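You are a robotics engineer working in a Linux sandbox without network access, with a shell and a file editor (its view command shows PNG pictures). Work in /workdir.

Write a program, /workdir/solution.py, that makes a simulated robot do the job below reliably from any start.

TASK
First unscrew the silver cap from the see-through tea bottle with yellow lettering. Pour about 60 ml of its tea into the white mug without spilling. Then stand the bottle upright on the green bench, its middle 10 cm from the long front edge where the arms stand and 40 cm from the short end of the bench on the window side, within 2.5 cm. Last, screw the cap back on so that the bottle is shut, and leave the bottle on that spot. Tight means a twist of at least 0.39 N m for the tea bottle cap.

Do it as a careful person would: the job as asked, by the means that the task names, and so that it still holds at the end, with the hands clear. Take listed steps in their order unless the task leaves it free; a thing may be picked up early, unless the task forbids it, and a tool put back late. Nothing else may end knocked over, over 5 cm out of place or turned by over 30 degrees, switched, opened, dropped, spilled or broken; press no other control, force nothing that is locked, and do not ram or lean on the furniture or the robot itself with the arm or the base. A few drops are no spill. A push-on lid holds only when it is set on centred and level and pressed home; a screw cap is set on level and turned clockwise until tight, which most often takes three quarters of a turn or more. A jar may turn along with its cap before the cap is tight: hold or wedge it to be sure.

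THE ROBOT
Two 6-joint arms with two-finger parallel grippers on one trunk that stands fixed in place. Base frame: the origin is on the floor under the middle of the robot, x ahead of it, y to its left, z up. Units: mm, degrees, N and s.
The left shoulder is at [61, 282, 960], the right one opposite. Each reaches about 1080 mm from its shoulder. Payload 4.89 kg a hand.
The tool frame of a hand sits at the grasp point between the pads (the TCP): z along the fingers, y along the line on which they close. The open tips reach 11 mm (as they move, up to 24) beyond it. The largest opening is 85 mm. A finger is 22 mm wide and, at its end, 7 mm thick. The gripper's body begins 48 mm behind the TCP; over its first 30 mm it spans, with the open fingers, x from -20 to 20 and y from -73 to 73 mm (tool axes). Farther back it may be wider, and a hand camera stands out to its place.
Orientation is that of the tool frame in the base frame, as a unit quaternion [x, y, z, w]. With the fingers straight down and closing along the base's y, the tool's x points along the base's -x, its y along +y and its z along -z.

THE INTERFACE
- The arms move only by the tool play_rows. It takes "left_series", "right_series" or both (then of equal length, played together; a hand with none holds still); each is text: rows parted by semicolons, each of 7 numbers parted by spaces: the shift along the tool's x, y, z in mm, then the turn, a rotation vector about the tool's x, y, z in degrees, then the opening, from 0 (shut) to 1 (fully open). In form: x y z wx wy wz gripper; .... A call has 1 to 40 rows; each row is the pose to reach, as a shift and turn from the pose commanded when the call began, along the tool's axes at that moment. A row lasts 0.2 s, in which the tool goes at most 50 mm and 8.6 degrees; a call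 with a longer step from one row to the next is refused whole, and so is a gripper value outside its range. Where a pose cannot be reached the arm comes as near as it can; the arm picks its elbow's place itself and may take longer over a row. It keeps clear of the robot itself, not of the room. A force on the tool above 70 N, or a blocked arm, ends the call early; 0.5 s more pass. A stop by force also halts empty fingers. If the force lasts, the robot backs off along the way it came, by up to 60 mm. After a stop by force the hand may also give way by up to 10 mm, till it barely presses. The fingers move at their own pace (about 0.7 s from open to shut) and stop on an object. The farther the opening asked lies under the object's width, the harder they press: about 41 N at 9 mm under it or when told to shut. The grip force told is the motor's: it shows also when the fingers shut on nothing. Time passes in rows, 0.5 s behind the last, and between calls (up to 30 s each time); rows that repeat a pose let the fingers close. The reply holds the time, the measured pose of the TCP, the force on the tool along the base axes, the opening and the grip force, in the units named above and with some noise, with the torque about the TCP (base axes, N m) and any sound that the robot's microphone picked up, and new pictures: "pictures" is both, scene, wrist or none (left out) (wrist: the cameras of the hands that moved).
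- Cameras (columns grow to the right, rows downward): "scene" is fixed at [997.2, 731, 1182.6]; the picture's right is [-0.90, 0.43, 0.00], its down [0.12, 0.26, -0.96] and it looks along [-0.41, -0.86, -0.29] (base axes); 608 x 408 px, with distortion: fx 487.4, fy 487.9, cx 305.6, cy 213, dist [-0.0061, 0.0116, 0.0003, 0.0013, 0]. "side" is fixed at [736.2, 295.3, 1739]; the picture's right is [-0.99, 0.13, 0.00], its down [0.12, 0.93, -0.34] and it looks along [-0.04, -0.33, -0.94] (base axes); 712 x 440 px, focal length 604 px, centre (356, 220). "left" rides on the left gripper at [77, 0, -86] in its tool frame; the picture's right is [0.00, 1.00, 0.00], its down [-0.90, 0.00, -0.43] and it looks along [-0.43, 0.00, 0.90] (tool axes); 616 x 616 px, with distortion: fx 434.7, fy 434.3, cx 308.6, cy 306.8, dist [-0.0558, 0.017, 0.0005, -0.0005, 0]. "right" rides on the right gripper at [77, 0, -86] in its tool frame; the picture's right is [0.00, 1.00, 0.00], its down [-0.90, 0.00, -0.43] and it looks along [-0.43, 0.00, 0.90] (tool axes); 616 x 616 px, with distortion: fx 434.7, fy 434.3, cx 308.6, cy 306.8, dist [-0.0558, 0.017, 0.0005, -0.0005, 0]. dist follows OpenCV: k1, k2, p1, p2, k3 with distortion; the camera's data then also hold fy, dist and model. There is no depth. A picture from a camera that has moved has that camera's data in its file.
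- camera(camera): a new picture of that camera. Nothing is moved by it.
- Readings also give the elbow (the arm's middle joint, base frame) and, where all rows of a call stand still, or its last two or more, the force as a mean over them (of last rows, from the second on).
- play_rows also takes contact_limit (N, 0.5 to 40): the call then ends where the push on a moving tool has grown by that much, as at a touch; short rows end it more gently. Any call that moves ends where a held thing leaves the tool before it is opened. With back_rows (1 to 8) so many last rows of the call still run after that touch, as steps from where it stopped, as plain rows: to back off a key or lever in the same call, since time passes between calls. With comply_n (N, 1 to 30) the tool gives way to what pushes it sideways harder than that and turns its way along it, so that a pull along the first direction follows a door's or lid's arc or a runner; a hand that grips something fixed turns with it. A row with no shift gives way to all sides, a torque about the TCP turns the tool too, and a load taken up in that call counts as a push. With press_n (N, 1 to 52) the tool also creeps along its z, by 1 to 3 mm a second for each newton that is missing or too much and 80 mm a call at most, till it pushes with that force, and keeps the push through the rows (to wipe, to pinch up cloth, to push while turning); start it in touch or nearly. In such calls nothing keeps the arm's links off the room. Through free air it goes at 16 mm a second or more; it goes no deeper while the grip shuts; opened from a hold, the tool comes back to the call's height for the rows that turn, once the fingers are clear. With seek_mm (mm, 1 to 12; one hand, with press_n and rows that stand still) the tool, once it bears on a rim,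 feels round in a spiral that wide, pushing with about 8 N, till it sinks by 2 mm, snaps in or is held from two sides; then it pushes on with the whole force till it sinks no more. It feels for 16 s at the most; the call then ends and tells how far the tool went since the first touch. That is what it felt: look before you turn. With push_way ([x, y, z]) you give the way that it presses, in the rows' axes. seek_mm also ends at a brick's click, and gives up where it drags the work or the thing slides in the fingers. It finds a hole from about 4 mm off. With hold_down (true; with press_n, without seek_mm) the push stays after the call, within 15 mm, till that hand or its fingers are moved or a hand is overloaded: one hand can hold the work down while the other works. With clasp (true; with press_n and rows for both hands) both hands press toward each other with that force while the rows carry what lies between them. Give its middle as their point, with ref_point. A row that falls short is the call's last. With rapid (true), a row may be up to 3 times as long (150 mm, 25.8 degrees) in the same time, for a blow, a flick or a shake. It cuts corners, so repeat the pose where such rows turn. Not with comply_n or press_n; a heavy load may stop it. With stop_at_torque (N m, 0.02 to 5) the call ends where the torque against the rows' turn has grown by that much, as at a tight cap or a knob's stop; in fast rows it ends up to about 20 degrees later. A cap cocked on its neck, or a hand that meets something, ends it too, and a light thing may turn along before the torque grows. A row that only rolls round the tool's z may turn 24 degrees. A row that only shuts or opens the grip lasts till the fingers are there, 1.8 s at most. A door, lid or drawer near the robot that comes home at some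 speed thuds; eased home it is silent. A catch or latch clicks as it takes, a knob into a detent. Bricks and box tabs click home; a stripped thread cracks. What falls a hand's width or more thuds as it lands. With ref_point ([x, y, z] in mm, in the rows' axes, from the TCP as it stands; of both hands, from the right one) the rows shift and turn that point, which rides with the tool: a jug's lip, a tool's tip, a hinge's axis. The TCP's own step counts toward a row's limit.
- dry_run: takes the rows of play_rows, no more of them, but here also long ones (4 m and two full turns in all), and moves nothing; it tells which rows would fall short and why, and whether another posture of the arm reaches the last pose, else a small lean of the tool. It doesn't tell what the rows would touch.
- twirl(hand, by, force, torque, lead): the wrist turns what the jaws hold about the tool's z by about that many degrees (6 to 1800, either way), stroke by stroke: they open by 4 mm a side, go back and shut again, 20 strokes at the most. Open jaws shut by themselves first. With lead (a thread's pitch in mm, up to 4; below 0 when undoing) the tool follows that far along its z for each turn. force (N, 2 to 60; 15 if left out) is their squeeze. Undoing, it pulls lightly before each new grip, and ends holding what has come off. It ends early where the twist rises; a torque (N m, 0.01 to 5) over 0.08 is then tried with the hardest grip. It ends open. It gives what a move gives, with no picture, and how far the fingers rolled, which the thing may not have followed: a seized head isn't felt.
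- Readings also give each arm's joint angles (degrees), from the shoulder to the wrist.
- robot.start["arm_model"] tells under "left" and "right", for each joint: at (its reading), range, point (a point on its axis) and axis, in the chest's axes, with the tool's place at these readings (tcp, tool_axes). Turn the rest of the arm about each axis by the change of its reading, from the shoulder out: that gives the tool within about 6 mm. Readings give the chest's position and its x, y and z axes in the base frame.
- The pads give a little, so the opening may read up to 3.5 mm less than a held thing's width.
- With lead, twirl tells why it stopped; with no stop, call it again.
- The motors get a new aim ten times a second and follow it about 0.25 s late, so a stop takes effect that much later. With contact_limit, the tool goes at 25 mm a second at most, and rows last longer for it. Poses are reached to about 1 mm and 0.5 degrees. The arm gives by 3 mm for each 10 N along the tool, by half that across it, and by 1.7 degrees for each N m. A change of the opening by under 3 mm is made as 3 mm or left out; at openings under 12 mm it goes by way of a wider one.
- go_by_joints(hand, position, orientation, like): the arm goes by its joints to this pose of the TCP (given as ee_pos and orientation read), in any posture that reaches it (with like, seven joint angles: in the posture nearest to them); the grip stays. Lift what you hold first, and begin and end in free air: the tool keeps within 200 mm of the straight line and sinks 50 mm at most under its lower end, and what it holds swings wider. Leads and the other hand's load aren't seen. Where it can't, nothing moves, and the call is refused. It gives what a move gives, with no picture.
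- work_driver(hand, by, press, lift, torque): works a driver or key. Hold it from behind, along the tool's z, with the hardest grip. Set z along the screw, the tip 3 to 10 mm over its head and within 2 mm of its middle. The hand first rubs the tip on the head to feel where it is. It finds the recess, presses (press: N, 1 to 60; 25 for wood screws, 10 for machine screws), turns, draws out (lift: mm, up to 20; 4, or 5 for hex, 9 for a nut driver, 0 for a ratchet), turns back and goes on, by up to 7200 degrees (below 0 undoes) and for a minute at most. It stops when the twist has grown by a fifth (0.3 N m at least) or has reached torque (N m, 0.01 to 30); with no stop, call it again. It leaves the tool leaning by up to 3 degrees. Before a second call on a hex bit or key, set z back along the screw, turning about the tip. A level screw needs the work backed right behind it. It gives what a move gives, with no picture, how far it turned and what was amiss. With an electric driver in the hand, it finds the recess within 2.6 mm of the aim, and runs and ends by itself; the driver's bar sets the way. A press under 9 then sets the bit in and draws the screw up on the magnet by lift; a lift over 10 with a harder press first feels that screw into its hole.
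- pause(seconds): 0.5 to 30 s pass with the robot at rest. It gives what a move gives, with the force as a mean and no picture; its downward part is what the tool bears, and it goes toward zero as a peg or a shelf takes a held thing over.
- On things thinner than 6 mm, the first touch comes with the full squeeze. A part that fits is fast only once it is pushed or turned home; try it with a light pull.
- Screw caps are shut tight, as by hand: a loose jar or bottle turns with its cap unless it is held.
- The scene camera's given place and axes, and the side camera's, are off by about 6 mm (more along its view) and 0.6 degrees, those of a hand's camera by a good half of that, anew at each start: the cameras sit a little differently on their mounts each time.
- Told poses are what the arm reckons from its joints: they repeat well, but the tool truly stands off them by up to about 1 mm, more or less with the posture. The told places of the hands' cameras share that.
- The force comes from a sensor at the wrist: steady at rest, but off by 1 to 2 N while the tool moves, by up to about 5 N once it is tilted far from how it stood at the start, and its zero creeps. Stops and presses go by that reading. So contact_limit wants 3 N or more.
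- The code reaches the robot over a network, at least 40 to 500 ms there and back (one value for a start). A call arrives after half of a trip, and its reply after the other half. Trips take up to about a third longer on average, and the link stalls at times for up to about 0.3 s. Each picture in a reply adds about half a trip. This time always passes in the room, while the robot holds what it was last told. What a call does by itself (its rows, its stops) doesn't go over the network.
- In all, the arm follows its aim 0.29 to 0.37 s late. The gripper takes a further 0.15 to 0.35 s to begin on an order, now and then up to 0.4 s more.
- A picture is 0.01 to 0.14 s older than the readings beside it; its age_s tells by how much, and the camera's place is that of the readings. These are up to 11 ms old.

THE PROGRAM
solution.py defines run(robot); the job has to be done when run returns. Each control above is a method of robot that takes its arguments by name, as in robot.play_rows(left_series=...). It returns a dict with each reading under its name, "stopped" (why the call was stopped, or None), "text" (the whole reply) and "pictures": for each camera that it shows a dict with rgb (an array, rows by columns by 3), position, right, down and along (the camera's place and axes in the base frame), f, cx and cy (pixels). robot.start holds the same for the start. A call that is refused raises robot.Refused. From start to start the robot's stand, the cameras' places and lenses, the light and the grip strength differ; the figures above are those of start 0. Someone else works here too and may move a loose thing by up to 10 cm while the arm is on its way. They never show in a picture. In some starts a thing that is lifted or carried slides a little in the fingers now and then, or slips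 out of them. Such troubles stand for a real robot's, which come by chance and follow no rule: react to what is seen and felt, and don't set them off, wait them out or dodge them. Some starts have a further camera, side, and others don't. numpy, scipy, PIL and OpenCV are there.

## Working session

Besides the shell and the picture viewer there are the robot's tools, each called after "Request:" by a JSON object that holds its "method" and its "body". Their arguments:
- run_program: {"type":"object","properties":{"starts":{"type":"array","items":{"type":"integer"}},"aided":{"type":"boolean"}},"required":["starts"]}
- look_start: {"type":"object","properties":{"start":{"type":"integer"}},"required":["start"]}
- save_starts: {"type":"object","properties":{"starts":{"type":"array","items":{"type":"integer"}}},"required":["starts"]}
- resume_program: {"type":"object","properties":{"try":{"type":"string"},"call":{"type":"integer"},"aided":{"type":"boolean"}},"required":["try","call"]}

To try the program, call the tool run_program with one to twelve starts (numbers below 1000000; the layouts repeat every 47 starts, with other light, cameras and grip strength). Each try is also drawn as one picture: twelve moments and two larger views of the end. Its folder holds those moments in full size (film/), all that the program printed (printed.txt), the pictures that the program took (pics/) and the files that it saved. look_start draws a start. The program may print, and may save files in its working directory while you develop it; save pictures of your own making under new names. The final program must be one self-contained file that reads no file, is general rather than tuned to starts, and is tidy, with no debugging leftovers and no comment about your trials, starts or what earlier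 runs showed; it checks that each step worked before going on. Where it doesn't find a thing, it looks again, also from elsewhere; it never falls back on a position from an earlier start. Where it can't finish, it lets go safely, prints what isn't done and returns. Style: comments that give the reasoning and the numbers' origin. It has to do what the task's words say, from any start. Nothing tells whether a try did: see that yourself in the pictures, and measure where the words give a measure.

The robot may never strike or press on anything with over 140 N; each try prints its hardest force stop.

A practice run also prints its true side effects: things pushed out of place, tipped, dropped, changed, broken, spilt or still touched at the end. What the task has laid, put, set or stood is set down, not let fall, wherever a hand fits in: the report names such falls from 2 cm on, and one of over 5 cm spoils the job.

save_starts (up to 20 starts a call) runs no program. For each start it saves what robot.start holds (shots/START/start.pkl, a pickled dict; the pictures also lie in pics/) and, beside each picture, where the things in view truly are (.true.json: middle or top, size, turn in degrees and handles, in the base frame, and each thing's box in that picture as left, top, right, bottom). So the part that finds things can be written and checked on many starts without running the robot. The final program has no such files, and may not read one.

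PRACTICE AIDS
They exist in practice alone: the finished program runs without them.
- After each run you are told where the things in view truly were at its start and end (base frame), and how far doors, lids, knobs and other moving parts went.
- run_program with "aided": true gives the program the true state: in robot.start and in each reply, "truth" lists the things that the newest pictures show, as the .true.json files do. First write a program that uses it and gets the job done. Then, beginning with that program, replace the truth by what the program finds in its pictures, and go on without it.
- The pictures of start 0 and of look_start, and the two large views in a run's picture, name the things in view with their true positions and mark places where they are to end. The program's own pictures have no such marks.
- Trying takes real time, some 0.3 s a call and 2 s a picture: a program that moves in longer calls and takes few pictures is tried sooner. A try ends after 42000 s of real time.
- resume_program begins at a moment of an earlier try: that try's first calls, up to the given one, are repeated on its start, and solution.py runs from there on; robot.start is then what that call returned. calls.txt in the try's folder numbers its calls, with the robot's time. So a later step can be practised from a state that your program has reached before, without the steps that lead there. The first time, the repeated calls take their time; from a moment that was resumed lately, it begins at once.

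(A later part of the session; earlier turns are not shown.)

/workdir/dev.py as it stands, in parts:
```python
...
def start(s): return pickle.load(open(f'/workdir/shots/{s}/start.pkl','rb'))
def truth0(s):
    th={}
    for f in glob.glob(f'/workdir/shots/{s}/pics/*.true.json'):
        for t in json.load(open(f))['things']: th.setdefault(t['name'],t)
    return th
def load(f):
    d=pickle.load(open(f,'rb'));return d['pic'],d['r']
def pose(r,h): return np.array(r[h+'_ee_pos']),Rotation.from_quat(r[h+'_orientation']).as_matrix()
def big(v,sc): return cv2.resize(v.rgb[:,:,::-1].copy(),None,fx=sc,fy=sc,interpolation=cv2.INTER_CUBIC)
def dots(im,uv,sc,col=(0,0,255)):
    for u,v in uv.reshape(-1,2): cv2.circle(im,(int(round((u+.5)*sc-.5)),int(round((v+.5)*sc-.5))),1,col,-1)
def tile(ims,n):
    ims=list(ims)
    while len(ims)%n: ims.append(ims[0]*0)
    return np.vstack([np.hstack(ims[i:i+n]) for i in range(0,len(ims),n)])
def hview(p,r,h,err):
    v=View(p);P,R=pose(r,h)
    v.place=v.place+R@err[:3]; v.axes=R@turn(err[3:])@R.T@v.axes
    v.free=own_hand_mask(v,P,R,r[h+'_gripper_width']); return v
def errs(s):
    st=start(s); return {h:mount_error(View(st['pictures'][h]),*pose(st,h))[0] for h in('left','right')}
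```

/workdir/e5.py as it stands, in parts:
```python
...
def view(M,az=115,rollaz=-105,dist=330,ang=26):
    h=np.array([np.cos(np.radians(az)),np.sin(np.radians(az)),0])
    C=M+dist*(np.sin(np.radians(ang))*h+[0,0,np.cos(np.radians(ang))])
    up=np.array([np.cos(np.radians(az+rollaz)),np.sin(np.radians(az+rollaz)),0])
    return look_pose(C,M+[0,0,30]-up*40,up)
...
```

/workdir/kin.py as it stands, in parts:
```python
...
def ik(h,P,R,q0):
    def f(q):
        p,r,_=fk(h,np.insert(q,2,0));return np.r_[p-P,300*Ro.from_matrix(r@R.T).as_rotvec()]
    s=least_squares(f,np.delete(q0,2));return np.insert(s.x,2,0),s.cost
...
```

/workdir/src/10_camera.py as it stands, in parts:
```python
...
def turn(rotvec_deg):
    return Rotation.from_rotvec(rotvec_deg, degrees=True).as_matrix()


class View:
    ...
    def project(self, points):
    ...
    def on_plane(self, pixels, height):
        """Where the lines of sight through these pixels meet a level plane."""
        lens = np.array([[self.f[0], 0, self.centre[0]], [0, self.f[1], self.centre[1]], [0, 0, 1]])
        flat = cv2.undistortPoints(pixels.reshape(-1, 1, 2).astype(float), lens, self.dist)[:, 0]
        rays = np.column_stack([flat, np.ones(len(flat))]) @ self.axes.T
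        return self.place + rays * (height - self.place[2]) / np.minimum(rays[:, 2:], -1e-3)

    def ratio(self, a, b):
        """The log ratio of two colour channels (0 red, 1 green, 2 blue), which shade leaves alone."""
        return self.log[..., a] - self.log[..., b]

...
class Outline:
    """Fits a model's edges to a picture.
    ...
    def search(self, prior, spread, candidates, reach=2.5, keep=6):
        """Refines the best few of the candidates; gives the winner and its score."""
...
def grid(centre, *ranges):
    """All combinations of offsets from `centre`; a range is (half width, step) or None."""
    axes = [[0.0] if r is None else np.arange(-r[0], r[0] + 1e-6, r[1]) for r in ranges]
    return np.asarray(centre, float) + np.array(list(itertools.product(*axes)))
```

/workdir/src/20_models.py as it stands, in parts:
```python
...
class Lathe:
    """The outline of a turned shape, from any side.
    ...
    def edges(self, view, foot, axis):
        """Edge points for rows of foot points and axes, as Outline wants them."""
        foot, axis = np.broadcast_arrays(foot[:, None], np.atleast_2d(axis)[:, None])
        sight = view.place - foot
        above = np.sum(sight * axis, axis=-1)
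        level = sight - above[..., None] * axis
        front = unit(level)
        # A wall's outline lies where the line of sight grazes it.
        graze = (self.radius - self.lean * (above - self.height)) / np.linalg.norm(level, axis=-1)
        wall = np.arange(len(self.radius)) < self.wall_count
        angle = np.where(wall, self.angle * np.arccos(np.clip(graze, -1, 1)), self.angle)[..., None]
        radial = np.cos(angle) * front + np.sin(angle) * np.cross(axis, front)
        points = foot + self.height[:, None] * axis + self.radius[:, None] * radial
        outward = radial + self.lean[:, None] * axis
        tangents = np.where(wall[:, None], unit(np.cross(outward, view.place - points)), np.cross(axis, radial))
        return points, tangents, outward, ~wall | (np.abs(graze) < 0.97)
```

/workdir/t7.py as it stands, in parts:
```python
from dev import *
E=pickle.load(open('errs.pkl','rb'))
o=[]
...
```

```bash
cd /workdir && cat mm.py crop.py && cat > t8.py <<'EOF'
from dev import *
ims=[]
for f in ('004_start0/p_01_right_far','004_start0/p_02_right_200','004_start0/p_03_right_110','004_start0/p_04_right_50','004_start0/p_07_right_shut','008_start0/p_01_right_up','008_start0/p_04_right_72','008_start0/p_37_right_end','004_start0/p_08_left_120','004_start0/p_09_left_35','005_start0/p_04_left_open','008_start0/p_34_left_91'):
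    p,r=load(f'runs/{f}.pkl');ims.append(cv2.resize(np.asarray(p['rgb'])[:,:,::-1],(480,480),interpolation=cv2.INTER_AREA))
cv2.imwrite('v/a.png',tile(ims,4))
EOF
python3 t8.py; python3 t2.py
```

```text
import sys,cv2,numpy as np
out=sys.argv[1];n=int(sys.argv[2]);sc=float(sys.argv[3])
ims=[]
for f in sys.argv[4:]:
    im=cv2.imread(f); im=cv2.resize(im,None,fx=sc,fy=sc,interpolation=cv2.INTER_AREA if sc<1 else cv2.INTER_CUBIC)
    p=f.split('/'); cv2.putText(im,(p[1][-9:]+' ' if len(p)>2 else '')+p[-1][:-4],(5,18),0,0.55,(0,0,255),2); ims.append(im)
H=max(i.shape[0] for i in ims);W=max(i.shape[1] for i in ims)
ims=[cv2.copyMakeBorder(i,0,H-i.shape[0],0,W-i.shape[1],0) for i in ims]
while len(ims)%n: ims.append(ims[0]*0)
cv2.imwrite(out,np.vstack([np.hstack(ims[i:i+n]) for i in range(0,len(ims),n)]))
import sys,pickle,cv2,numpy as np
out=sys.argv[1];n=int(sys.argv[2]);x0,y0,x1,y1=map(int,sys.argv[3].split(','));sc=float(sys.argv[4])
ims=[]
for f in sys.argv[5:]:
    im=pickle.load(open(f,'rb'))['pic']['rgb'][y0:y1,x0:x1,::-1].copy()
    im=cv2.resize(im,None,fx=sc,fy=sc,interpolation=cv2.INTER_AREA if sc<1 else cv2.INTER_CUBIC)
    cv2.putText(im,f.split('/')[-1][2:-4],(5,18),0,0.55,(0,0,255),2); ims.append(im)
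while len(ims)%n: ims.append(ims[0]*0)
cv2.imwrite(out,np.vstack([np.hstack(ims[i:i+n]) for i in range(0,len(ims),n)]))
004_start0/p_02_right_200
 body [-1.14 41.95] [0.79]
 shoulder [ -0.69 155.3 ] [0.76]
 neck [ 1.64 34.79] [0.73]
 rim [ -1.37  34.73 181.71] [0.73]
 cap [ -1.2   40.03 180.47 162.92] [0.93]
 foot [-1.21 38.09 -1.66] [1.]
 tea near [-0.95 37.32 20.73] [0.99]
004_start0/p_03_right_110
 body [-0.3  41.33] [0.89]
 shoulder [ -1.05 155.43] [0.83]
 neck [ 0.29 34.98] [0.78]
 rim [  0.44  35.07 180.  ] [0.58]
 cap [ -1.38  40.13 180.55 162.75] [0.85]
 foot [-0.88 38.97 -1.07] [1.]
 tea near [-0.96 39.03 22.25] [0.63]
004_start0/p_04_right_50
 body [-0.52 41.54] [0.98]
 shoulder [ -0.17 154.61] [0.6]
 neck [ 0.34 35.86] [0.48]
 rim [  0.27  35.   178.4 ] [0.29]
 cap [ -0.43  39.18 181.   163.8 ] [0.33]
 foot [-1.15 40.3   1.7 ] [0.98]
 tea near [-1.32 39.53 21.54] [0.54]
004_start0/p_05_right_in
 body [-0.43 41.86] [0.89]
 shoulder [ -0.16 155.06] [0.51]
 neck [-0.4  35.07] [0.24]
 rim [  0.  35. 180.] [0.]
 cap [  0.02  38.52 181.   164.12] [0.46]
 foot [ 0.  39.5  1. ] [0.]
 tea near [ 0. 40. 20.] [0.05]
005_start0/p_03_right_open
 body [-0.68 41.8 ] [0.89]
 shoulder [ -0.42 154.73] [0.47]
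 neck [-0.13 35.28] [0.49]
 rim [  0.  35. 180.] [0.]
 cap [  0.29  39.03 181.   163.9 ] [0.18]
 foot [ 0.  39.5  1. ] [0.]
 tea near [-0.04 39.9  19.99] [0.05]
008_start0/p_37_right_end
 body [-0.65 42.1 ] [0.83]
 shoulder [ -0.8  155.25] [0.68]
 neck [-0.72 35.07] [1.]
 rim [ -0.4   34.15 179.3 ] [0.94]
 cap [  0.85  38.67 181.76 162.5 ] [0.34]
 foot [-0.68 40.46  2.64] [1.]
 tea near [ 1.26 39.76  6.92] [0.48]
```

View /workdir/v/a.png

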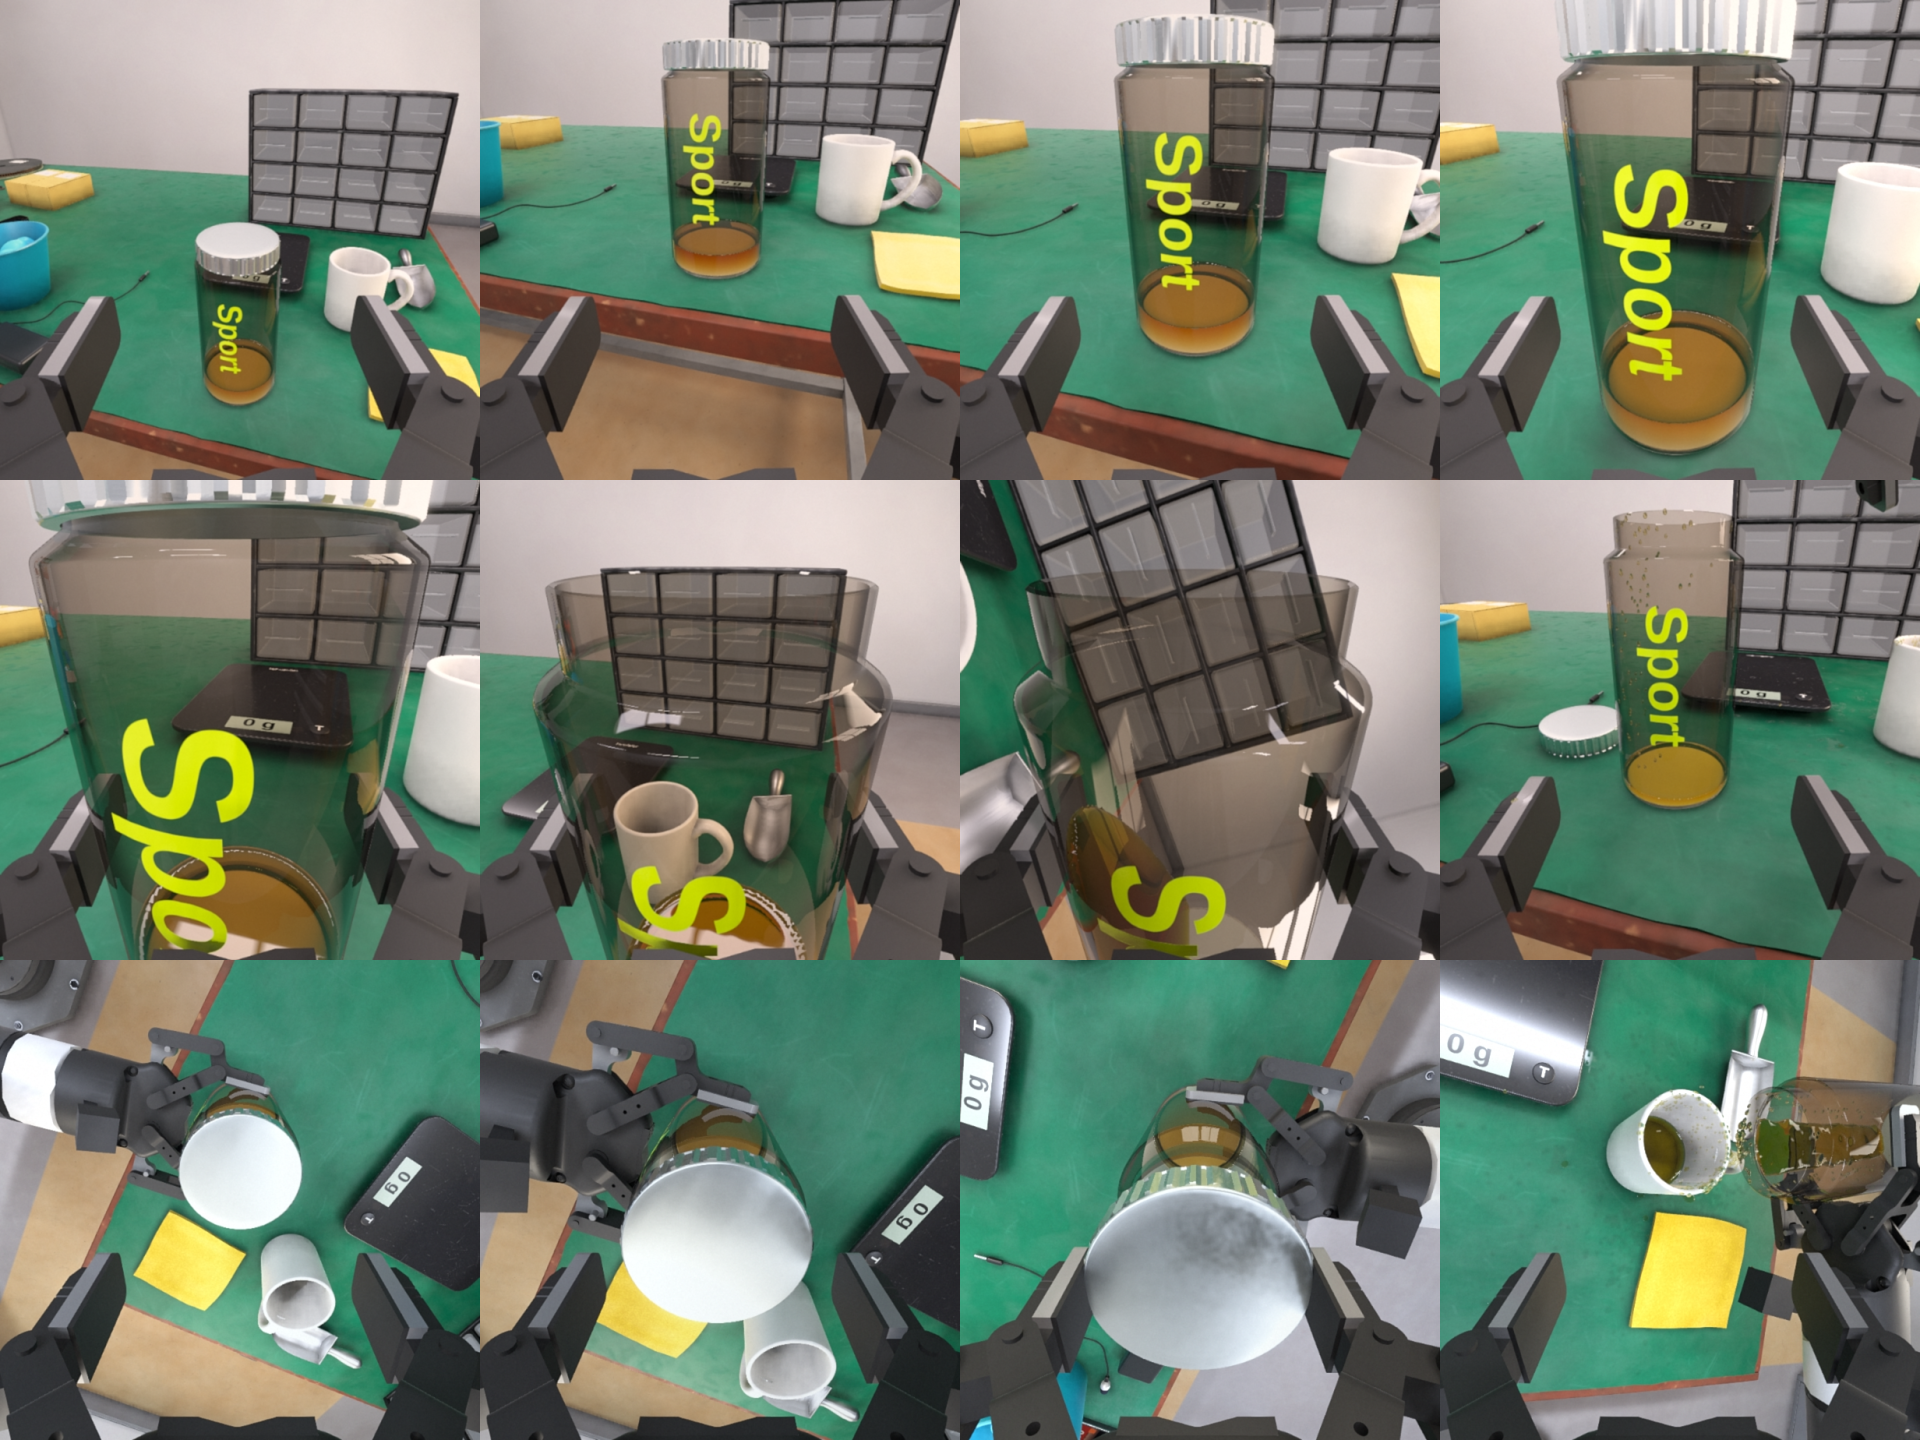

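```bash
cd /workdir && cat > k4.py <<'EOF'
from kin import *
np.set_printoptions(precision=0,suppress=True,linewidth=200)
m=st['arm_model']['left']; print(m)
def dn(yaw,tilt): return Ro.from_euler('z',yaw,degrees=True).as_matrix()@Ro.from_euler('y',-tilt,degrees=True).as_matrix()@np.diag([-1.,1,-1])
base=np.array([60,420,0.]); u=np.array([np.cos(np.radians(-32)),np.sin(np.radians(-32)),0])
for tilt in (0,15,25,35):
  for z in (780,940,1060,1120,1200,1280):
    q=np.array([-25,20,0,70,90,90,-60.]);best=0
    for D in range(600,1150,10):
        q2,c=ik('left',base+u*D+[0,0,z],dn(-32,tilt),q)
        if c>.01 or q2[3]<8: break
        q=q2;best=D
    print(tilt,z,best,q)
EOF
python3 k4.py; python3 -c "
import pickle
st=pickle.load(open('/workdir/shots/0/start.pkl','rb'))
p=st['pictures']['left'];print({k:v for k,v in p.items() if k!='rgb'}); print(st.keys())"; cat runs/005_start0/printed.txt | cut -c1-200 | tail -32
```

```text
{'at': [-0.26, 1.09, 0.0, 87.27, 88.42, 89.96, -0.27], 'range': [[-170.0, 170.0], [-95.0, 112.0], [0.0, 0.0], [2.0, 164.0], [-66.0, 273.0], [-170.0, 170.0], [-175.0, 175.0]], 'point': [[60.0, 420.0, 0.0], [60.6, 282.0, 0.0], [60.6, 282.0, 0.0], [68.1, 413.0, 424.9], [460.0, 414.8, 436.1], [460.5, 287.8, 436.1], [560.6, 288.2, 336.2]], 'axis': [[0.0, 0.0, -1.0], [-0.0045, 1.0, 0.0], [0.0, 0.0, 0.0], [-0.0045, 1.0, 0.0], [0.0045, -1.0, 0.0], [1.0, 0.0045, 0.001], [-0.001, 0.0006, 1.0]], 'slides': [False, False, False, False, False, False, False], 'tcp': [560.8, 288.1, 194.2], 'tool_axes': [[-1.0, 0.0002, -0.001], [0.0002, 1.0, -0.0006], [0.001, -0.0006, -1.0]]}
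0 780 920 [24. 80.  0. 12. 92. 90. -8.]
0 940 890 [23. 67.  0. 14. 81. 90. -9.]
0 1060 850 [23. 61.  0.  9. 70. 90. -9.]
0 1120 820 [23. 57.  0.  8. 65. 90. -9.]
0 1200 760 [ 22.  45.   0.  17.  62.  90. -10.]
0 1280 700 [ 21.  41.   0.  12.  52.  90. -11.]
15 780 980 [ 24.  82.   0.  13. 110.  88.  -8.]
15 940 960 [23. 71.  0. 12. 98. 88. -8.]
15 1060 920 [23. 61.  0. 14. 90. 88. -9.]
15 1120 890 [23. 55.  0. 17. 86. 88. -9.]
15 1200 850 [22. 52.  0. 10. 77. 87. -9.]
15 1280 790 [ 21.  44.   0.  11.  70.  87. -10.]
25 780 1010 [ 24.  82.   0.  18. 124.  86.  -8.]
25 940 1000 [ 23.  73.   0.  12. 110.  86.  -8.]
25 1060 960 [ 23.  61.   0.  19. 105.  86.  -8.]
25 1120 940 [23. 58.  0. 15. 98. 86. -8.]
25 1200 900 [22. 52.  0. 14. 91. 86. -9.]
25 1280 850 [22. 48.  0.  9. 82. 86. -9.]
35 780 1040 [ 23.  85.   0.  15. 135.  85.  -7.]
35 940 1030 [ 23.  73.   0.  17. 125.  85.  -7.]
35 1060 1000 [ 23.  63.   0.  19. 117.  85.  -7.]
35 1120 980 [ 23.  59.   0.  18. 112.  85.  -8.]
35 1200 950 [ 22.  56.   0.  12. 103.  85.  -8.]
35 1280 900 [22. 49.  0. 14. 97. 84. -8.]
{'position': array([ 484.6,  287.1, 1240.2]), 'right': array([-4.e-04,  1.e+00, -9.e-04]), 'down': array([9.020e-01, 8.000e-04, 4.317e-01]), 'along': array([ 4.317e-01, -7.000e-04, -9.020e-01]), 'f': 434.7, 'cx': 308.6, 'cy': 306.8, 'fy': 434.3, 'dist': array([-0.0558,  0.017 ,  0.0005, -0.0005,  0.    ]), 'model': 'radial', 'age_s': 0.056}
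dict_keys(['stopped', 'text', 'time_s', 'left_ee_pos', 'left_orientation', 'left_force', 'left_torque', 'left_gripper_width', 'left_gripper_force', 'left_joint angles', 'left_elbow', 'right_ee_pos', 'right_orientation', 'right_force', 'right_torque', 'right_gripper_width', 'right_gripper_force', 'right_joint angles', 'right_elbow', 'chest position', 'chest axes', 'pictures', 'arm_model'])
 t 95.6 left [740.2, 29.3, 956.0] F [0.2, 0.1, -0.3] T [-0.01, 0.03, -0.03] w 77.2 39.0 q [20.1, 42.8, 0.0, 58.1, 100.7, 90.1, 129.9] None
 t 99.1 left [739.8, 29.1, 985.5] F [0.3, -0.3, -0.4] T [0.03, 0.04, -0.01] w 77.2 39.6 q [20.1, 42.0, 0.0, 55.0, 96.9, 90.1, 129.9] None
{'name': 'tea bottle cap', 'centre': [740.0, 29.0, 977.0], 'size': [78.0, 78.0, 18.0], 'yaw': 9.0, 'tilt': 0, 'foot_top_z': [967.0, 986.0]}
 t 105.3 left [739.8, 29.1, 985.5] F [0.2, 0.1, -0.9] T [-0.02, 0.02, -0.01] w 77.2 40.5 q [20.1, 42.0, 0.0, 55.0, 96.9, 90.1, 129.9] None
 t 105.3 right [740.0, 29.7, 840.7] F [-4.2, 2.1, 4.5] T [-0.29, 0.55, -0.38] w 81.5 39.7 q [27.9, 49.0, 0.0, 90.4, 49.3, -103.2, 0.1] None
 t 110.9 left [739.8, 29.1, 985.5] F [0.3, -0.1, -0.6] T [0.0, 0.03, -0.01] w 77.2 39.8 q [20.1, 42.0, 0.0, 55.0, 96.9, 90.1, 129.9] None
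 t 110.9 right [740.0, 29.7, 840.7] F [-4.0, 2.2, 4.2] T [-0.3, 0.52, -0.38] w 81.5 39.3 q [27.9, 49.0, 0.0, 90.4, 49.3, -103.2, 0.1] None
 t 116.5 left [739.8, 29.1, 985.5] F [0.1, -0.4, -0.8] T [0.05, 0.01, -0.02] w 77.2 39.7 q [20.1, 42.0, 0.0, 55.0, 96.9, 90.1, 129.9] None
 t 116.5 right [740.0, 29.7, 840.7] F [-4.4, 2.1, 4.3] T [-0.29, 0.53, -0.4] w 81.5 38.7 q [27.9, 49.0, 0.0, 90.4, 49.3, -103.2, 0.1] None
 t 122.1 left [739.7, 29.1, 985.5] F [0.2, 0.1, -1.1] T [-0.02, 0.01, -0.01] w 77.2 39.8 q [20.1, 42.0, 0.0, 55.0, 96.9, 90.1, 129.9] None
 t 122.1 right [740.0, 29.7, 840.7] F [-4.1, 2.1, 4.5] T [-0.3, 0.56, -0.37] w 81.5 39.9 q [27.9, 49.0, 0.0, 90.4, 49.3, -103.2, 0.1] None
time_s: 122.1
left_ee_pos: [739.7, 29.1, 985.5]
left_orientation: [0.818, -0.575, -0.001, -0.001]
left_force: [0.2, 0.1, -1.1]
left_mean force: [0.13, 0.02, -0.89]
left_torque: [-0.02, 0.01, -0.01]
left_gripper_width: 77.2
left_gripper_force: 39.8
left_joint angles: [20.1, 42.0, 0.0, 55.0, 96.9, 90.1, 129.9]
left_elbow: [325.1, 316.0, 1275.9]
right_ee_pos: [740.0, 29.7, 840.7]
right_orientation: [0.702, 0.09, 0.701, -0.091]
right_force: [-4.1, 2.1, 4.5]
right_mean force: [-4.25, 2.23, 4.4]
right_torque: [-0.3, 0.56, -0.37]
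right_gripper_width: 81.5
right_gripper_force: 39.9
right_joint angles: [27.9, 49.0, 0.0, 90.4, 49.3, -103.2, 0.1]
right_elbow: [340.0, -263.1, 1238.8]
chest position: [0.0, 0.0, 960.0]
chest axes: [[1.0, 0.0, 0.0], [0.0, 1.0, 0.0], [0.0, 0.0, 1.0]]
```

```bash
cd /workdir && python3 - <<'EOF'
s=open('src/20_models.py').read()
s=s.replace('''        return points, tangents, outward, ~wall | (np.abs(graze) < 0.97)
''','''        # The far side of a ring shows only from above it.
        shows = np.where(wall, np.abs(graze) < 0.97, (np.cos(self.angle) > 0) | (above > self.height + 10))
        return points, tangents, outward, shows


# Sizes as measured in close pictures. The smoky bottle is darker than what lies behind it, the
# white mug and the shiny top of the cap are lighter.
BODY_WALLS = [((41.8, 8), (41.8, 150), 30, -1), ((40.5, 155), (36.5, 159), 3, -1)]
FOOT_RING = (40.8, 1, (-75, 75), 16, 0)
OPEN_BOTTLE = Lathe(BODY_WALLS + [((35, 162), (35, 178), 5, -1)],
                    [FOOT_RING, (34.6, 179.7, (0, 345), 24, 0)])
SHUT_BOTTLE = Lathe(BODY_WALLS + [((39.7, 165), (39.7, 179), 4, 0)],
                    [FOOT_RING, (39.7, 180.7, (0, 345), 24, 0), (39.7, 163, (-75, 75), 12, 0)])
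MUG = Lathe([((39.6, 8), (39.6, 90), 12, 1)],
            [(39.6, 94.7, (110, 250), 20, 1), (35.7, 94.7, (0, 345), 24, -1), (38, 2, (-60, 60), 12, 1)])
CAP = Lathe([], [(39.2, 18, (90, 270), 30, 1), (39.2, 18, (-80, 80), 20, 0), (39.5, 0, (-50, 50), 12, 0)])
''')
open('src/20_models.py','w').write(s)
EOF
cat >> src/30_find.py <<'EOF'


def amber(view):
    """Tea: far redder than blue, and redder than green, which the yellow cloth and letters aren't."""
    return (view.ratio(0, 2) > 0.7) & (view.ratio(0, 1) > 0.1) & (view.ratio(1, 2) > 0.45)


def pale(view):
    """White or silver: little colour, and lighter than most of the picture."""
    return (np.ptp(view.log, axis=2) < 0.3) & (view.grey > np.median(view.grey))


def spots_of_colour(view, mask, height):
    """Points on a level plane that show in this colour, 4 px apart."""
    solid = cv2.erode((mask & (view.free > 0)).astype(np.uint8), np.ones((7, 7), np.uint8))
    pixels = 4 * np.argwhere(solid[::4, ::4])[:, ::-1]
    return view.on_plane(pixels, height) if len(pixels) else np.zeros((0, 3))


def fit_upright(view, shape, feet, height, height_spread):
    """The best fit of an upright shape from among these foot points, and its score."""
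    outline = Outline(view, lambda foot: shape.edges(view, foot, UP), shape.sign)
    return outline.search(height * UP, [1e4, 1e4, height_spread], feet, reach=3, keep=8)


def fit_held(view, shape, foot, axis, tcp, tool, slide, depth, pitch):
    """The foot and axis of a held thing, both in the tool frame, and the score of the fit.

    The flat pads keep it centred and square between them, but it can shift in their plane and
    pitch about the line on which they close. `slide` (along its axis), `depth` (across it) and
    `pitch` are the (half width, step) of the search round the given foot and axis.
    """
    across = np.cross(axis, [0, 1, 0])

    def placed(params):
        swing = turn(params[:, 3:4] * [0, 1, 0] + params[:, 4:5] * across)
        shifted = foot + params[:, :3] @ np.array([axis, across, [0, 1, 0]])
        return np.einsum("nij,nj->ni", swing, shifted), swing @ axis

    def model(params):
        feet, axes = placed(params)
        return shape.edges(view, tcp + feet @ tool.T, axes @ tool.T)

    params, score = Outline(view, model, shape.sign).search(
        np.zeros(5), [slide[0], depth[0], 0.5, pitch[0], 0.5],
        grid(np.zeros(5), slide, depth, None, pitch, None), reach=5, keep=12)
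    feet, axes = placed(params[None])
    return feet[0], axes[0], score
EOF
cat > t9.py <<'EOF'
from dev import *
import time
E=pickle.load(open('errs.pkl','rb'))
def glob_find(v,shape,mask,ch,c):
    p=spots_of_colour(v,mask,760+ch); p[:,2]=760
    p=p[(p[:,0]>c[0]+20)&(p[:,0]<c[0]+500)&(p[:,1]>c[1]+20)&(p[:,1]<c[1]+800)]
    if not len(p): return None,0,0
    return (*fit_upright(v,shape,p,760,2),len(p))
t=time.time()
for s in range(24):
    st=start(s); b=np.array(truth0(s)['tea bottle']['centre'])-[0,0,90]; c=b+[-90,-330,0]
    for h in('right','left'):
        v=hview(st['pictures'][h],st,h,E[s][h]); o=''
        for shape,mask,ch,tr in((SHUT_BOTTLE,amber(v),15,b),(MUG,pale(v),60,b+[150,-129,0])):
            f,q,n=glob_find(v,shape,mask,ch,c)
            vis=Outline(v,lambda foot: shape.edges(v, foot, UP), shape.sign).pixels(tr)[2].mean()
            o+=f'   vis {vis:.2f} n {n:4d} q {q:.2f} {str(None if f is None else (f-tr).round(1)):24s}'
        print(f'{s:2d} {h:5s}',o)
print(time.time()-t)
EOF
python3 t9.py
```

```text
 0 right    vis 0.33 n  153 q 1.00 [ 5.2  6.7 -0.5]           vis 0.29 n  183 q 0.36 [260.1  50.7  -0. ]     
 0 left     vis 0.53 n  105 q 0.95 [ 4.4 -4.7 -1.7]           vis 0.11 n  186 q 0.53 [-36.9   4.8   0. ]     
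 1 right    vis 0.53 n   85 q 1.00 [ 3.7  4.7 -1.7]           vis 1.00 n  352 q 0.80 [0.6 0.7 1.8]           
 1 left     vis 0.63 n  116 q 0.99 [ 2.4 -1.6 -0.5]           vis 0.00 n   64 q 0.35 [264.2  98.1  -0. ]     
 2 right    vis 0.50 n   95 q 1.00 [ 3.3  3.3 -1. ]           vis 1.00 n  398 q 0.91 [ 0.4 -0.6  0.7]        
 2 left     vis 0.23 n   33 q 0.59 [-20.4  23.8   0. ]        vis 0.00 n   94 q 0.29 [-203.6  417.2   -0.3]  
 3 right    vis 0.40 n  223 q 0.98 [-1.3 -1.1  0.5]           vis 0.56 n  442 q 0.36 [17.8  4.9 -0.2]        
 3 left     vis 0.71 n  115 q 0.84 [ 1.9 -4.3 -1.6]           vis 0.29 n  211 q 0.46 [-26.2  24.4  -0. ]     
 4 right    vis 0.37 n   15 q 0.31 [  74.5 -177.9   -0.3]     vis 1.00 n  368 q 0.81 [ 1.1 -1.9  1.6]        
 4 left     vis 0.46 n   20 q 0.31 [18.  18.8 -0.5]           vis 0.00 n   24 q 0.29 [-12.4 156.4  -0.3]     
 5 right    vis 0.40 n  116 q 0.98 [5.4 5.6 0.5]              vis 1.00 n  443 q 0.76 [ 1.  -1.2  0.7]        
 5 left     vis 0.19 n    0 q 0.00 None                       vis 0.00 n   33 q 0.20 [-206.9  384.6   -0.1]  
 6 right    vis 0.06 n    0 q 0.00 None                       vis 0.17 n  152 q 0.48 [ 260.4 -127.6    1.6]  
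 6 left     vis 0.54 n   31 q 0.98 [ 7.4 -3.4 -0.5]           vis 0.00 n   48 q 0.26 [255.1  71.4   0.3]     
 7 right    vis 0.38 n  134 q 1.00 [ 7.6 10.  -0.3]           vis 0.53 n  279 q 0.86 [ 1.8 -0.7 -0.3]        
 7 left     vis 0.38 n  125 q 0.95 [ 14.9 -18.2   0.5]        vis 0.05 n  137 q 0.30 [251.6 192.4   0.3]     
 8 right    vis 0.45 n   91 q 1.00 [ 2.9  3.5 -0.8]           vis 1.00 n  465 q 0.84 [-1.4  0.1  2.3]        
 8 left     vis 0.56 n  130 q 0.92 [ 3.1 -2.8 -1.8]           vis 0.10 n  244 q 0.50 [-43.2   7.8   0. ]     
 9 right    vis 0.71 n  469 q 0.96 [ 3.4  2.8 -2.1]           vis 1.00 n  487 q 0.63 [-25.3 266.3   0.1]     
 9 left     vis 0.28 n  166 q 1.00 [ 3.8 -5.2 -0.2]           vis 0.00 n   42 q 0.46 [245.6 205.9  -0.1]     
10 right    vis 0.33 n   33 q 0.66 [ -8.1 -11.8  -0.1]        vis 1.00 n  437 q 0.89 [ 3.1 -2.5  0.6]        
10 left     vis 0.68 n   28 q 0.96 [ 4.9 -2.1 -2.2]           vis 0.00 n  122 q 0.49 [-50.8  88.1   0. ]     
11 right    vis 0.74 n  121 q 0.95 [ 2.3  3.4 -1.4]           vis 0.90 n  454 q 0.58 [-29.6 257.3  -0.1]     
11 left     vis 0.72 n  102 q 0.92 [ 1.6 -2.3 -1.6]           vis 0.15 n  263 q 0.52 [-49.6   9.8   0.1]     
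12 right    vis 0.32 n   33 q 0.80 [-1.4 -2.5 -0.1]           vis 1.00 n  370 q 0.83 [ 1.1 -1.1  1.3]        
12 left     vis 0.36 n   99 q 0.98 [ 6.4 -4.7  0.1]           vis 0.00 n  130 q 0.47 [259.6 103.5  -0.4]     
13 right    vis 0.60 n   91 q 0.99 [ 2.5  3.6 -1.8]           vis 1.00 n  426 q 0.49 [-43.4 243.4   0.1]     
13 left     vis 0.65 n   88 q 0.94 [ 2.  -3.1 -0.3]           vis 0.12 n  184 q 0.37 [249.4 123.9   0. ]     
14 right    vis 0.36 n   62 q 1.00 [ 2.2  2.5 -0.1]           vis 1.00 n  430 q 0.86 [-0.2 -0.7  0.2]        
14 left     vis 0.79 n  135 q 0.90 [ 2.5 -3.5 -1.6]           vis 0.17 n  333 q 0.59 [-36.6  16.7   0.2]     
15 right    vis 0.84 n  223 q 0.86 [ 0.8  2.1 -0.2]           vis 0.86 n  599 q 0.47 [-33.8 251.8   0.2]     
15 left     vis 0.74 n   61 q 1.00 [ 5.2 -2.2 -1.7]           vis 0.00 n   45 q 0.35 [249.3  99.8  -0.6]     
16 right    vis 0.30 n   34 q 0.60 [-7.2 -3.2 -0.2]           vis 1.00 n  356 q 0.78 [ 3.1 -0.5  2. ]        
16 left     vis 0.61 n   72 q 0.92 [ 6.  -2.3 -1.3]           vis 0.00 n  134 q 0.46 [-28.6  76.    0.1]     
17 right    vis 0.31 n  124 q 1.00 [5.6 5.  0.2]              vis 0.59 n  303 q 0.80 [-0.  -2.9  0.2]        
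17 left     vis 0.54 n  105 q 1.00 [ 2.7 -3.3 -1.6]           vis 0.00 n  119 q 0.38 [258.   99.8  -0. ]     
18 right    vis 0.26 n   23 q 0.64 [-13.6 -15.2  -0. ]        vis 1.00 n  451 q 0.81 [-1.6 -1.2  1.2]        
18 left     vis 0.52 n   71 q 0.99 [ 2.3 -2.6 -1. ]           vis 0.00 n   46 q 0.36 [258.7  94.6  -0.4]     
19 right    vis 0.35 n  208 q 0.97 [0.7 2.3 0.6]              vis 0.69 n  538 q 0.31 [ 76.4 -88.8   0.1]     
19 left     vis 0.67 n   88 q 0.98 [ 5.2 -2.6 -1.9]           vis 0.20 n  120 q 0.42 [-86.6  63.5   0.2]     
20 right    vis 0.56 n   73 q 1.00 [ 3.2  2.5 -1.5]           vis 1.00 n  412 q 0.80 [-0.5 -1.6  0.8]        
20 left     vis 0.52 n  122 q 0.92 [ 3.6 -2.7 -0.4]           vis 0.17 n  143 q 0.35 [262.4 199.9  -0.7]     
21 right    vis 0.71 n  271 q 0.95 [ 2.7  2.1 -2. ]           vis 1.00 n  391 q 0.59 [-45.1 253.6  -0. ]     
21 left     vis 0.78 n  103 q 0.93 [ 4.1 -2.6 -1.6]           vis 0.00 n   37 q 0.41 [251.2 189.    0.4]     
22 right    vis 0.43 n   43 q 0.69 [-14.8  -7.7   0.3]        vis 1.00 n  375 q 0.85 [ 0.8 -2.8  0. ]        
22 left     vis 0.35 n  154 q 0.99 [  5.8 -10.1  -0.2]        vis 0.04 n  104 q 0.31 [-204.2  420.6    0.4]  
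23 right    vis 0.30 n   32 q 1.00 [ 3.3  0.3 -0.2]           vis 1.00 n  425 q 0.83 [-0.9 -3.8  0.1]        
23 left     vis 0.38 n   60 q 1.00 [ 2.8 -0.8 -0.3]           vis 0.00 n   94 q 0.40 [239.2 110.4  -0.2]     
6.835641622543335
```

```bash
cd /workdir && cat > t10.py <<'EOF'
from dev import *
E=pickle.load(open('errs.pkl','rb'))
ims=[]
for s in (9,11,13,21,15,19):
    st=start(s); b=np.array(truth0(s)['tea bottle']['centre'])-[0,0,90]; m=b+[150,-129,0]
    v=hview(st['pictures']['right'],st,'right',E[s]['right']); u=v.project(m+[0,0,60]).astype(int)
    im=big(v,2); dots(im,v.project(MUG.edges(v,m[None],UP)[0]),2)
    im2=big(v,2); im2[cv2.resize(pale(v).astype(np.uint8),None,fx=2,fy=2)==0]//=3
    x,y=2*u; y=min(y,1232-150)
    ims.append(np.vstack([im[y-150:y+150,x-150:x+150],im2[y-150:y+150,x-150:x+150]]))
    print(v.rgb[u[1],u[0]],np.exp(np.median(v.grey))-20)
cv2.imwrite('v/a.png',tile(ims,6))
EOF
python3 t10.py
```

```text
[120 112 102] 114.30638
[93 89 84] 133.55878
[127 127 134] 141.64175
[102 102 101] 134.84729
[89 88 85] 128.41351
[86 83 80] 130.51517
```

View /workdir/v/a.png

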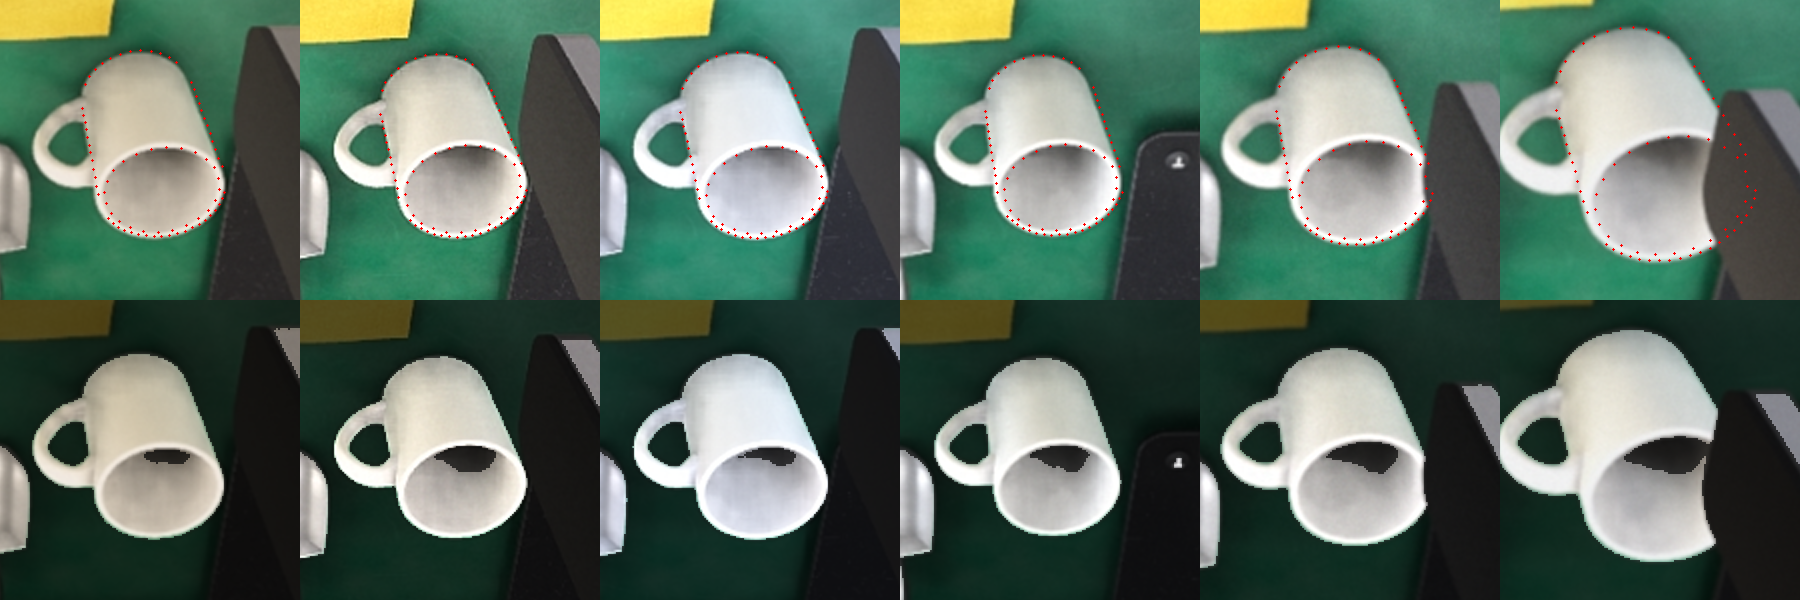

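```bash
cd /workdir && python3 - <<'EOF'
s=open('src/30_find.py').read()
s=s.replace('''    """Points on a level plane that show in this colour, 4 px apart."""
    solid = cv2.erode((mask & (view.free > 0)).astype(np.uint8), np.ones((7, 7), np.uint8))
    pixels = 4 * np.argwhere(solid[::4, ::4])[:, ::-1]
''','''    """Points on a level plane, 4 px apart, that show within patches of this colour."""
    patches = mask.astype(np.uint8)
    contours = cv2.findContours(patches, cv2.RETR_EXTERNAL, cv2.CHAIN_APPROX_SIMPLE)[0]
    cv2.drawContours(patches, contours, -1, 1, cv2.FILLED)      # a mug's inside lies in shade
    solid = cv2.erode(patches * view.free, np.ones((7, 7), np.uint8))
    pixels = 4 * np.argwhere(solid[::4, ::4])[:, ::-1]
''')
open('src/30_find.py','w').write(s)
EOF
sed -i 's/(MUG,pale(v),60/(MUG,pale(v),80/' t9.py; python3 t9.py | grep right | cut -c60-
cat > t11.py <<'EOF'
from dev import *
import time
E=errs(0); ims=[]
for f,shape in (('004_start0/p_07_right_shut',SHUT_BOTTLE),('005_start0/p_03_right_open',OPEN_BOTTLE),('008_start0/p_01_right_up',OPEN_BOTTLE),('008_start0/p_04_right_72',OPEN_BOTTLE),('008_start0/p_31_right_90',OPEN_BOTTLE),('006_start0/p_03_right_72',OPEN_BOTTLE),('010_start0/p_01_right_',OPEN_BOTTLE),('011_start0/p_01_right_',OPEN_BOTTLE)):
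    p,r=load(f'runs/{f}.pkl');v=hview(p,r,'right',E['right']);P,R=pose(r,'right');t=time.time()
    foot,ax,q=fit_held(v,shape,np.array([-105.,0,0]),np.array([1.,0,0]),P,R,(36,3),(9,3),(24,3))
    tr=[x for x in r['truth'] if x['name']=='tea bottle']
    print(f,foot+90*ax,np.degrees(np.arcsin(ax[1:])),round(q,2),round(time.time()-t,1),[(R.T@(x['centre']-P),x['tilt']) for x in tr])
    im=big(v,1);pts,_,_,c=shape.edges(v,(P+R@foot)[None],R@ax);dots(im,v.project(pts[c]),1);ims.append(cv2.resize(im,(480,480),interpolation=cv2.INTER_AREA))
cv2.imwrite('v/a.png',tile(ims,4))
EOF
python3 t11.py
```

```text
   vis 0.29 n  326 q 0.36 [ 248.7 -127.1    0.7]  
   vis 1.00 n  528 q 0.80 [0.5 0.7 1.8]           
   vis 1.00 n  561 q 0.92 [ 0.5 -0.6  0.7]        
   vis 0.56 n  629 q 0.89 [ 0.5 -0.9 -0.5]        
   vis 1.00 n  427 q 0.81 [ 1.1 -1.9  1.6]        
   vis 1.00 n  641 q 0.76 [ 0.9 -1.2  0.8]        
   vis 0.17 n  234 q 0.48 [ 260.5 -127.8    1.6]  
   vis 0.53 n  431 q 0.38 [ 251.2 -124.7    0.3]  
   vis 1.00 n  595 q 0.84 [-1.1  0.1  2.1]        
   vis 1.00 n  633 q 0.85 [ 0.3 -1.5  1. ]        
   vis 1.00 n  499 q 0.89 [ 3.2 -2.4  0.6]        
   vis 0.90 n  617 q 0.88 [ 0.8 -0.2 -0. ]        
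   vis 1.00 n  442 q 0.83 [ 1.  -1.2  1.3]        
   vis 1.00 n  605 q 0.83 [ 0.1 -0.7  0.7]        
   vis 1.00 n  492 q 0.86 [-0.2 -0.7  0.2]        
   vis 0.86 n  811 q 0.87 [-0.6 -1.   1. ]        
   vis 1.00 n  486 q 0.78 [ 3.2 -0.4  2. ]        
   vis 0.59 n  361 q 0.80 [-0.  -2.9  0.2]        
   vis 1.00 n  499 q 0.81 [-1.6 -1.2  1.1]        
   vis 0.69 n  756 q 0.84 [-0.4 -1.5  0.9]        
   vis 1.00 n  607 q 0.80 [-0.6 -1.6  0.9]        
   vis 1.00 n  579 q 0.85 [-0.3 -1.8  0.9]        
   vis 1.00 n  437 q 0.85 [ 0.9 -2.8  0. ]        
   vis 1.00 n  516 q 0.83 [-0.9 -3.8  0.1]        
004_start0/p_07_right_shut [20.84  0.44 -0.66] [-0.64  0.75] 0.83 0.3 [(array([ 9.4 , -0.32,  0.05]), 0)]
005_start0/p_03_right_open [12.35  0.85 -0.84] [-0.57  0.76] 0.89 0.2 [(array([ 9.3 , -0.3 ,  0.06]), 0)]
008_start0/p_01_right_up [-19.86   0.21 -14.19] [0.52 8.61] 0.71 0.2 [(array([-16.8 ,   0.02,  -1.4 ]), 2)]
008_start0/p_04_right_72 [-19.77   0.17  -3.37] [-0.01  1.02] 0.75 0.2 [(array([-16.64,   0.28,  -1.34]), 72)]
008_start0/p_31_right_90 [-51.27   0.51  11.26] [ -0.19 -21.48] 0.63 0.2 [(array([-16.54,   0.25,  -1.6 ]), 90)]
006_start0/p_03_right_72 [-21.76   0.11  -3.59] [ 0.11 -3.02] 0.77 0.2 [(array([-20.53,   0.  ,  -2.53]), 72)]Traceback (most recent call last):
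  File "/workdir/t11.py", line 7, in <module>
    tr=[x for x in r['truth'] if x['name']=='tea bottle']
                   ~^^^^^^^^^
KeyError: 'truth'
```

View /workdir/v/a.png

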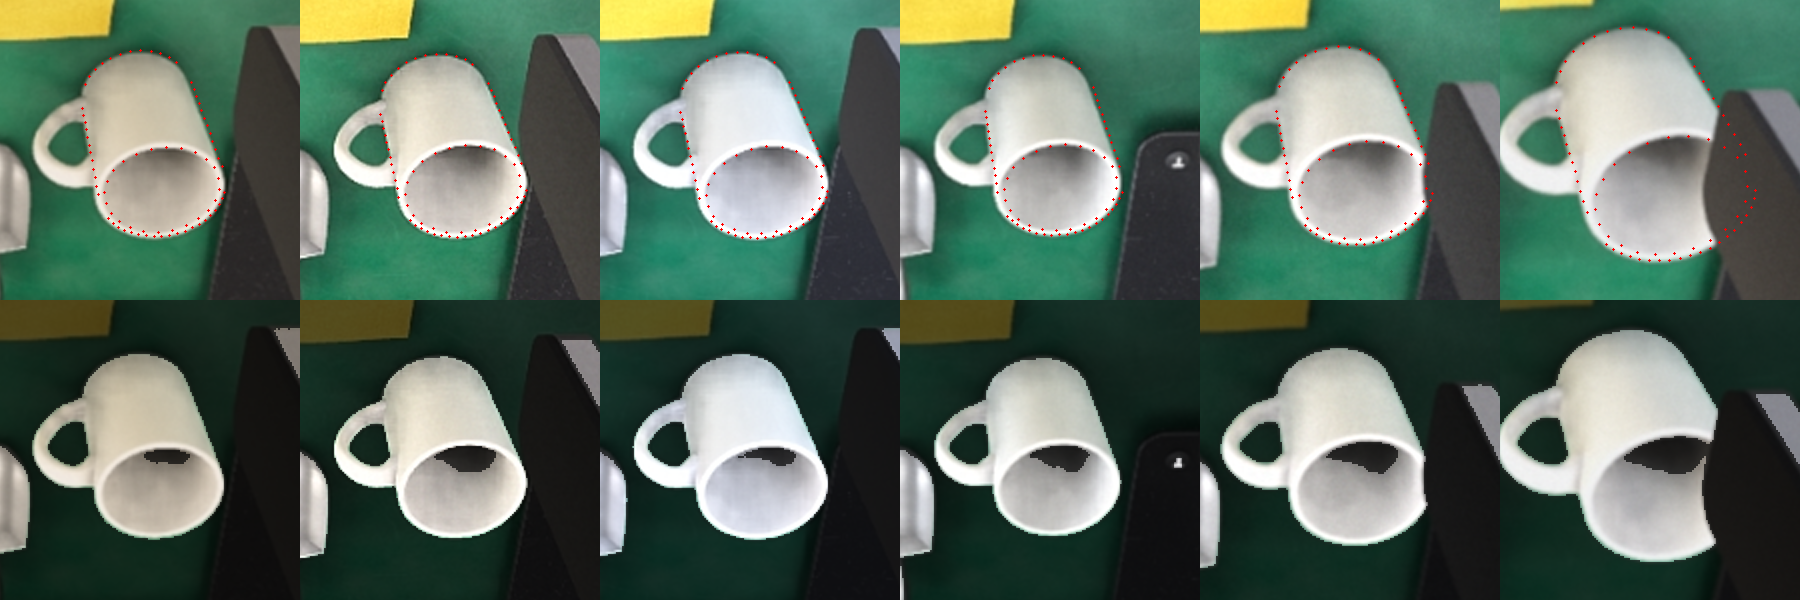

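```bash
cd /workdir && sed -i "s/for x in r\['truth'\]/for x in r.get('truth',[])/; s/ims.append(cv2.resize(im,(480,480),interpolation=cv2.INTER_AREA))/ims.append(im)/; s/tile(ims,4)/tile(ims[:6],3)/" t11.py && python3 t11.py | tail -2
```

```text
010_start0/p_01_right_ [-40.99   0.42  10.96] [  0.18 -25.98] 0.68 0.2 []
011_start0/p_01_right_ [-42.28  -0.86   5.8 ] [  0.12 -20.8 ] 0.63 0.2 []
```

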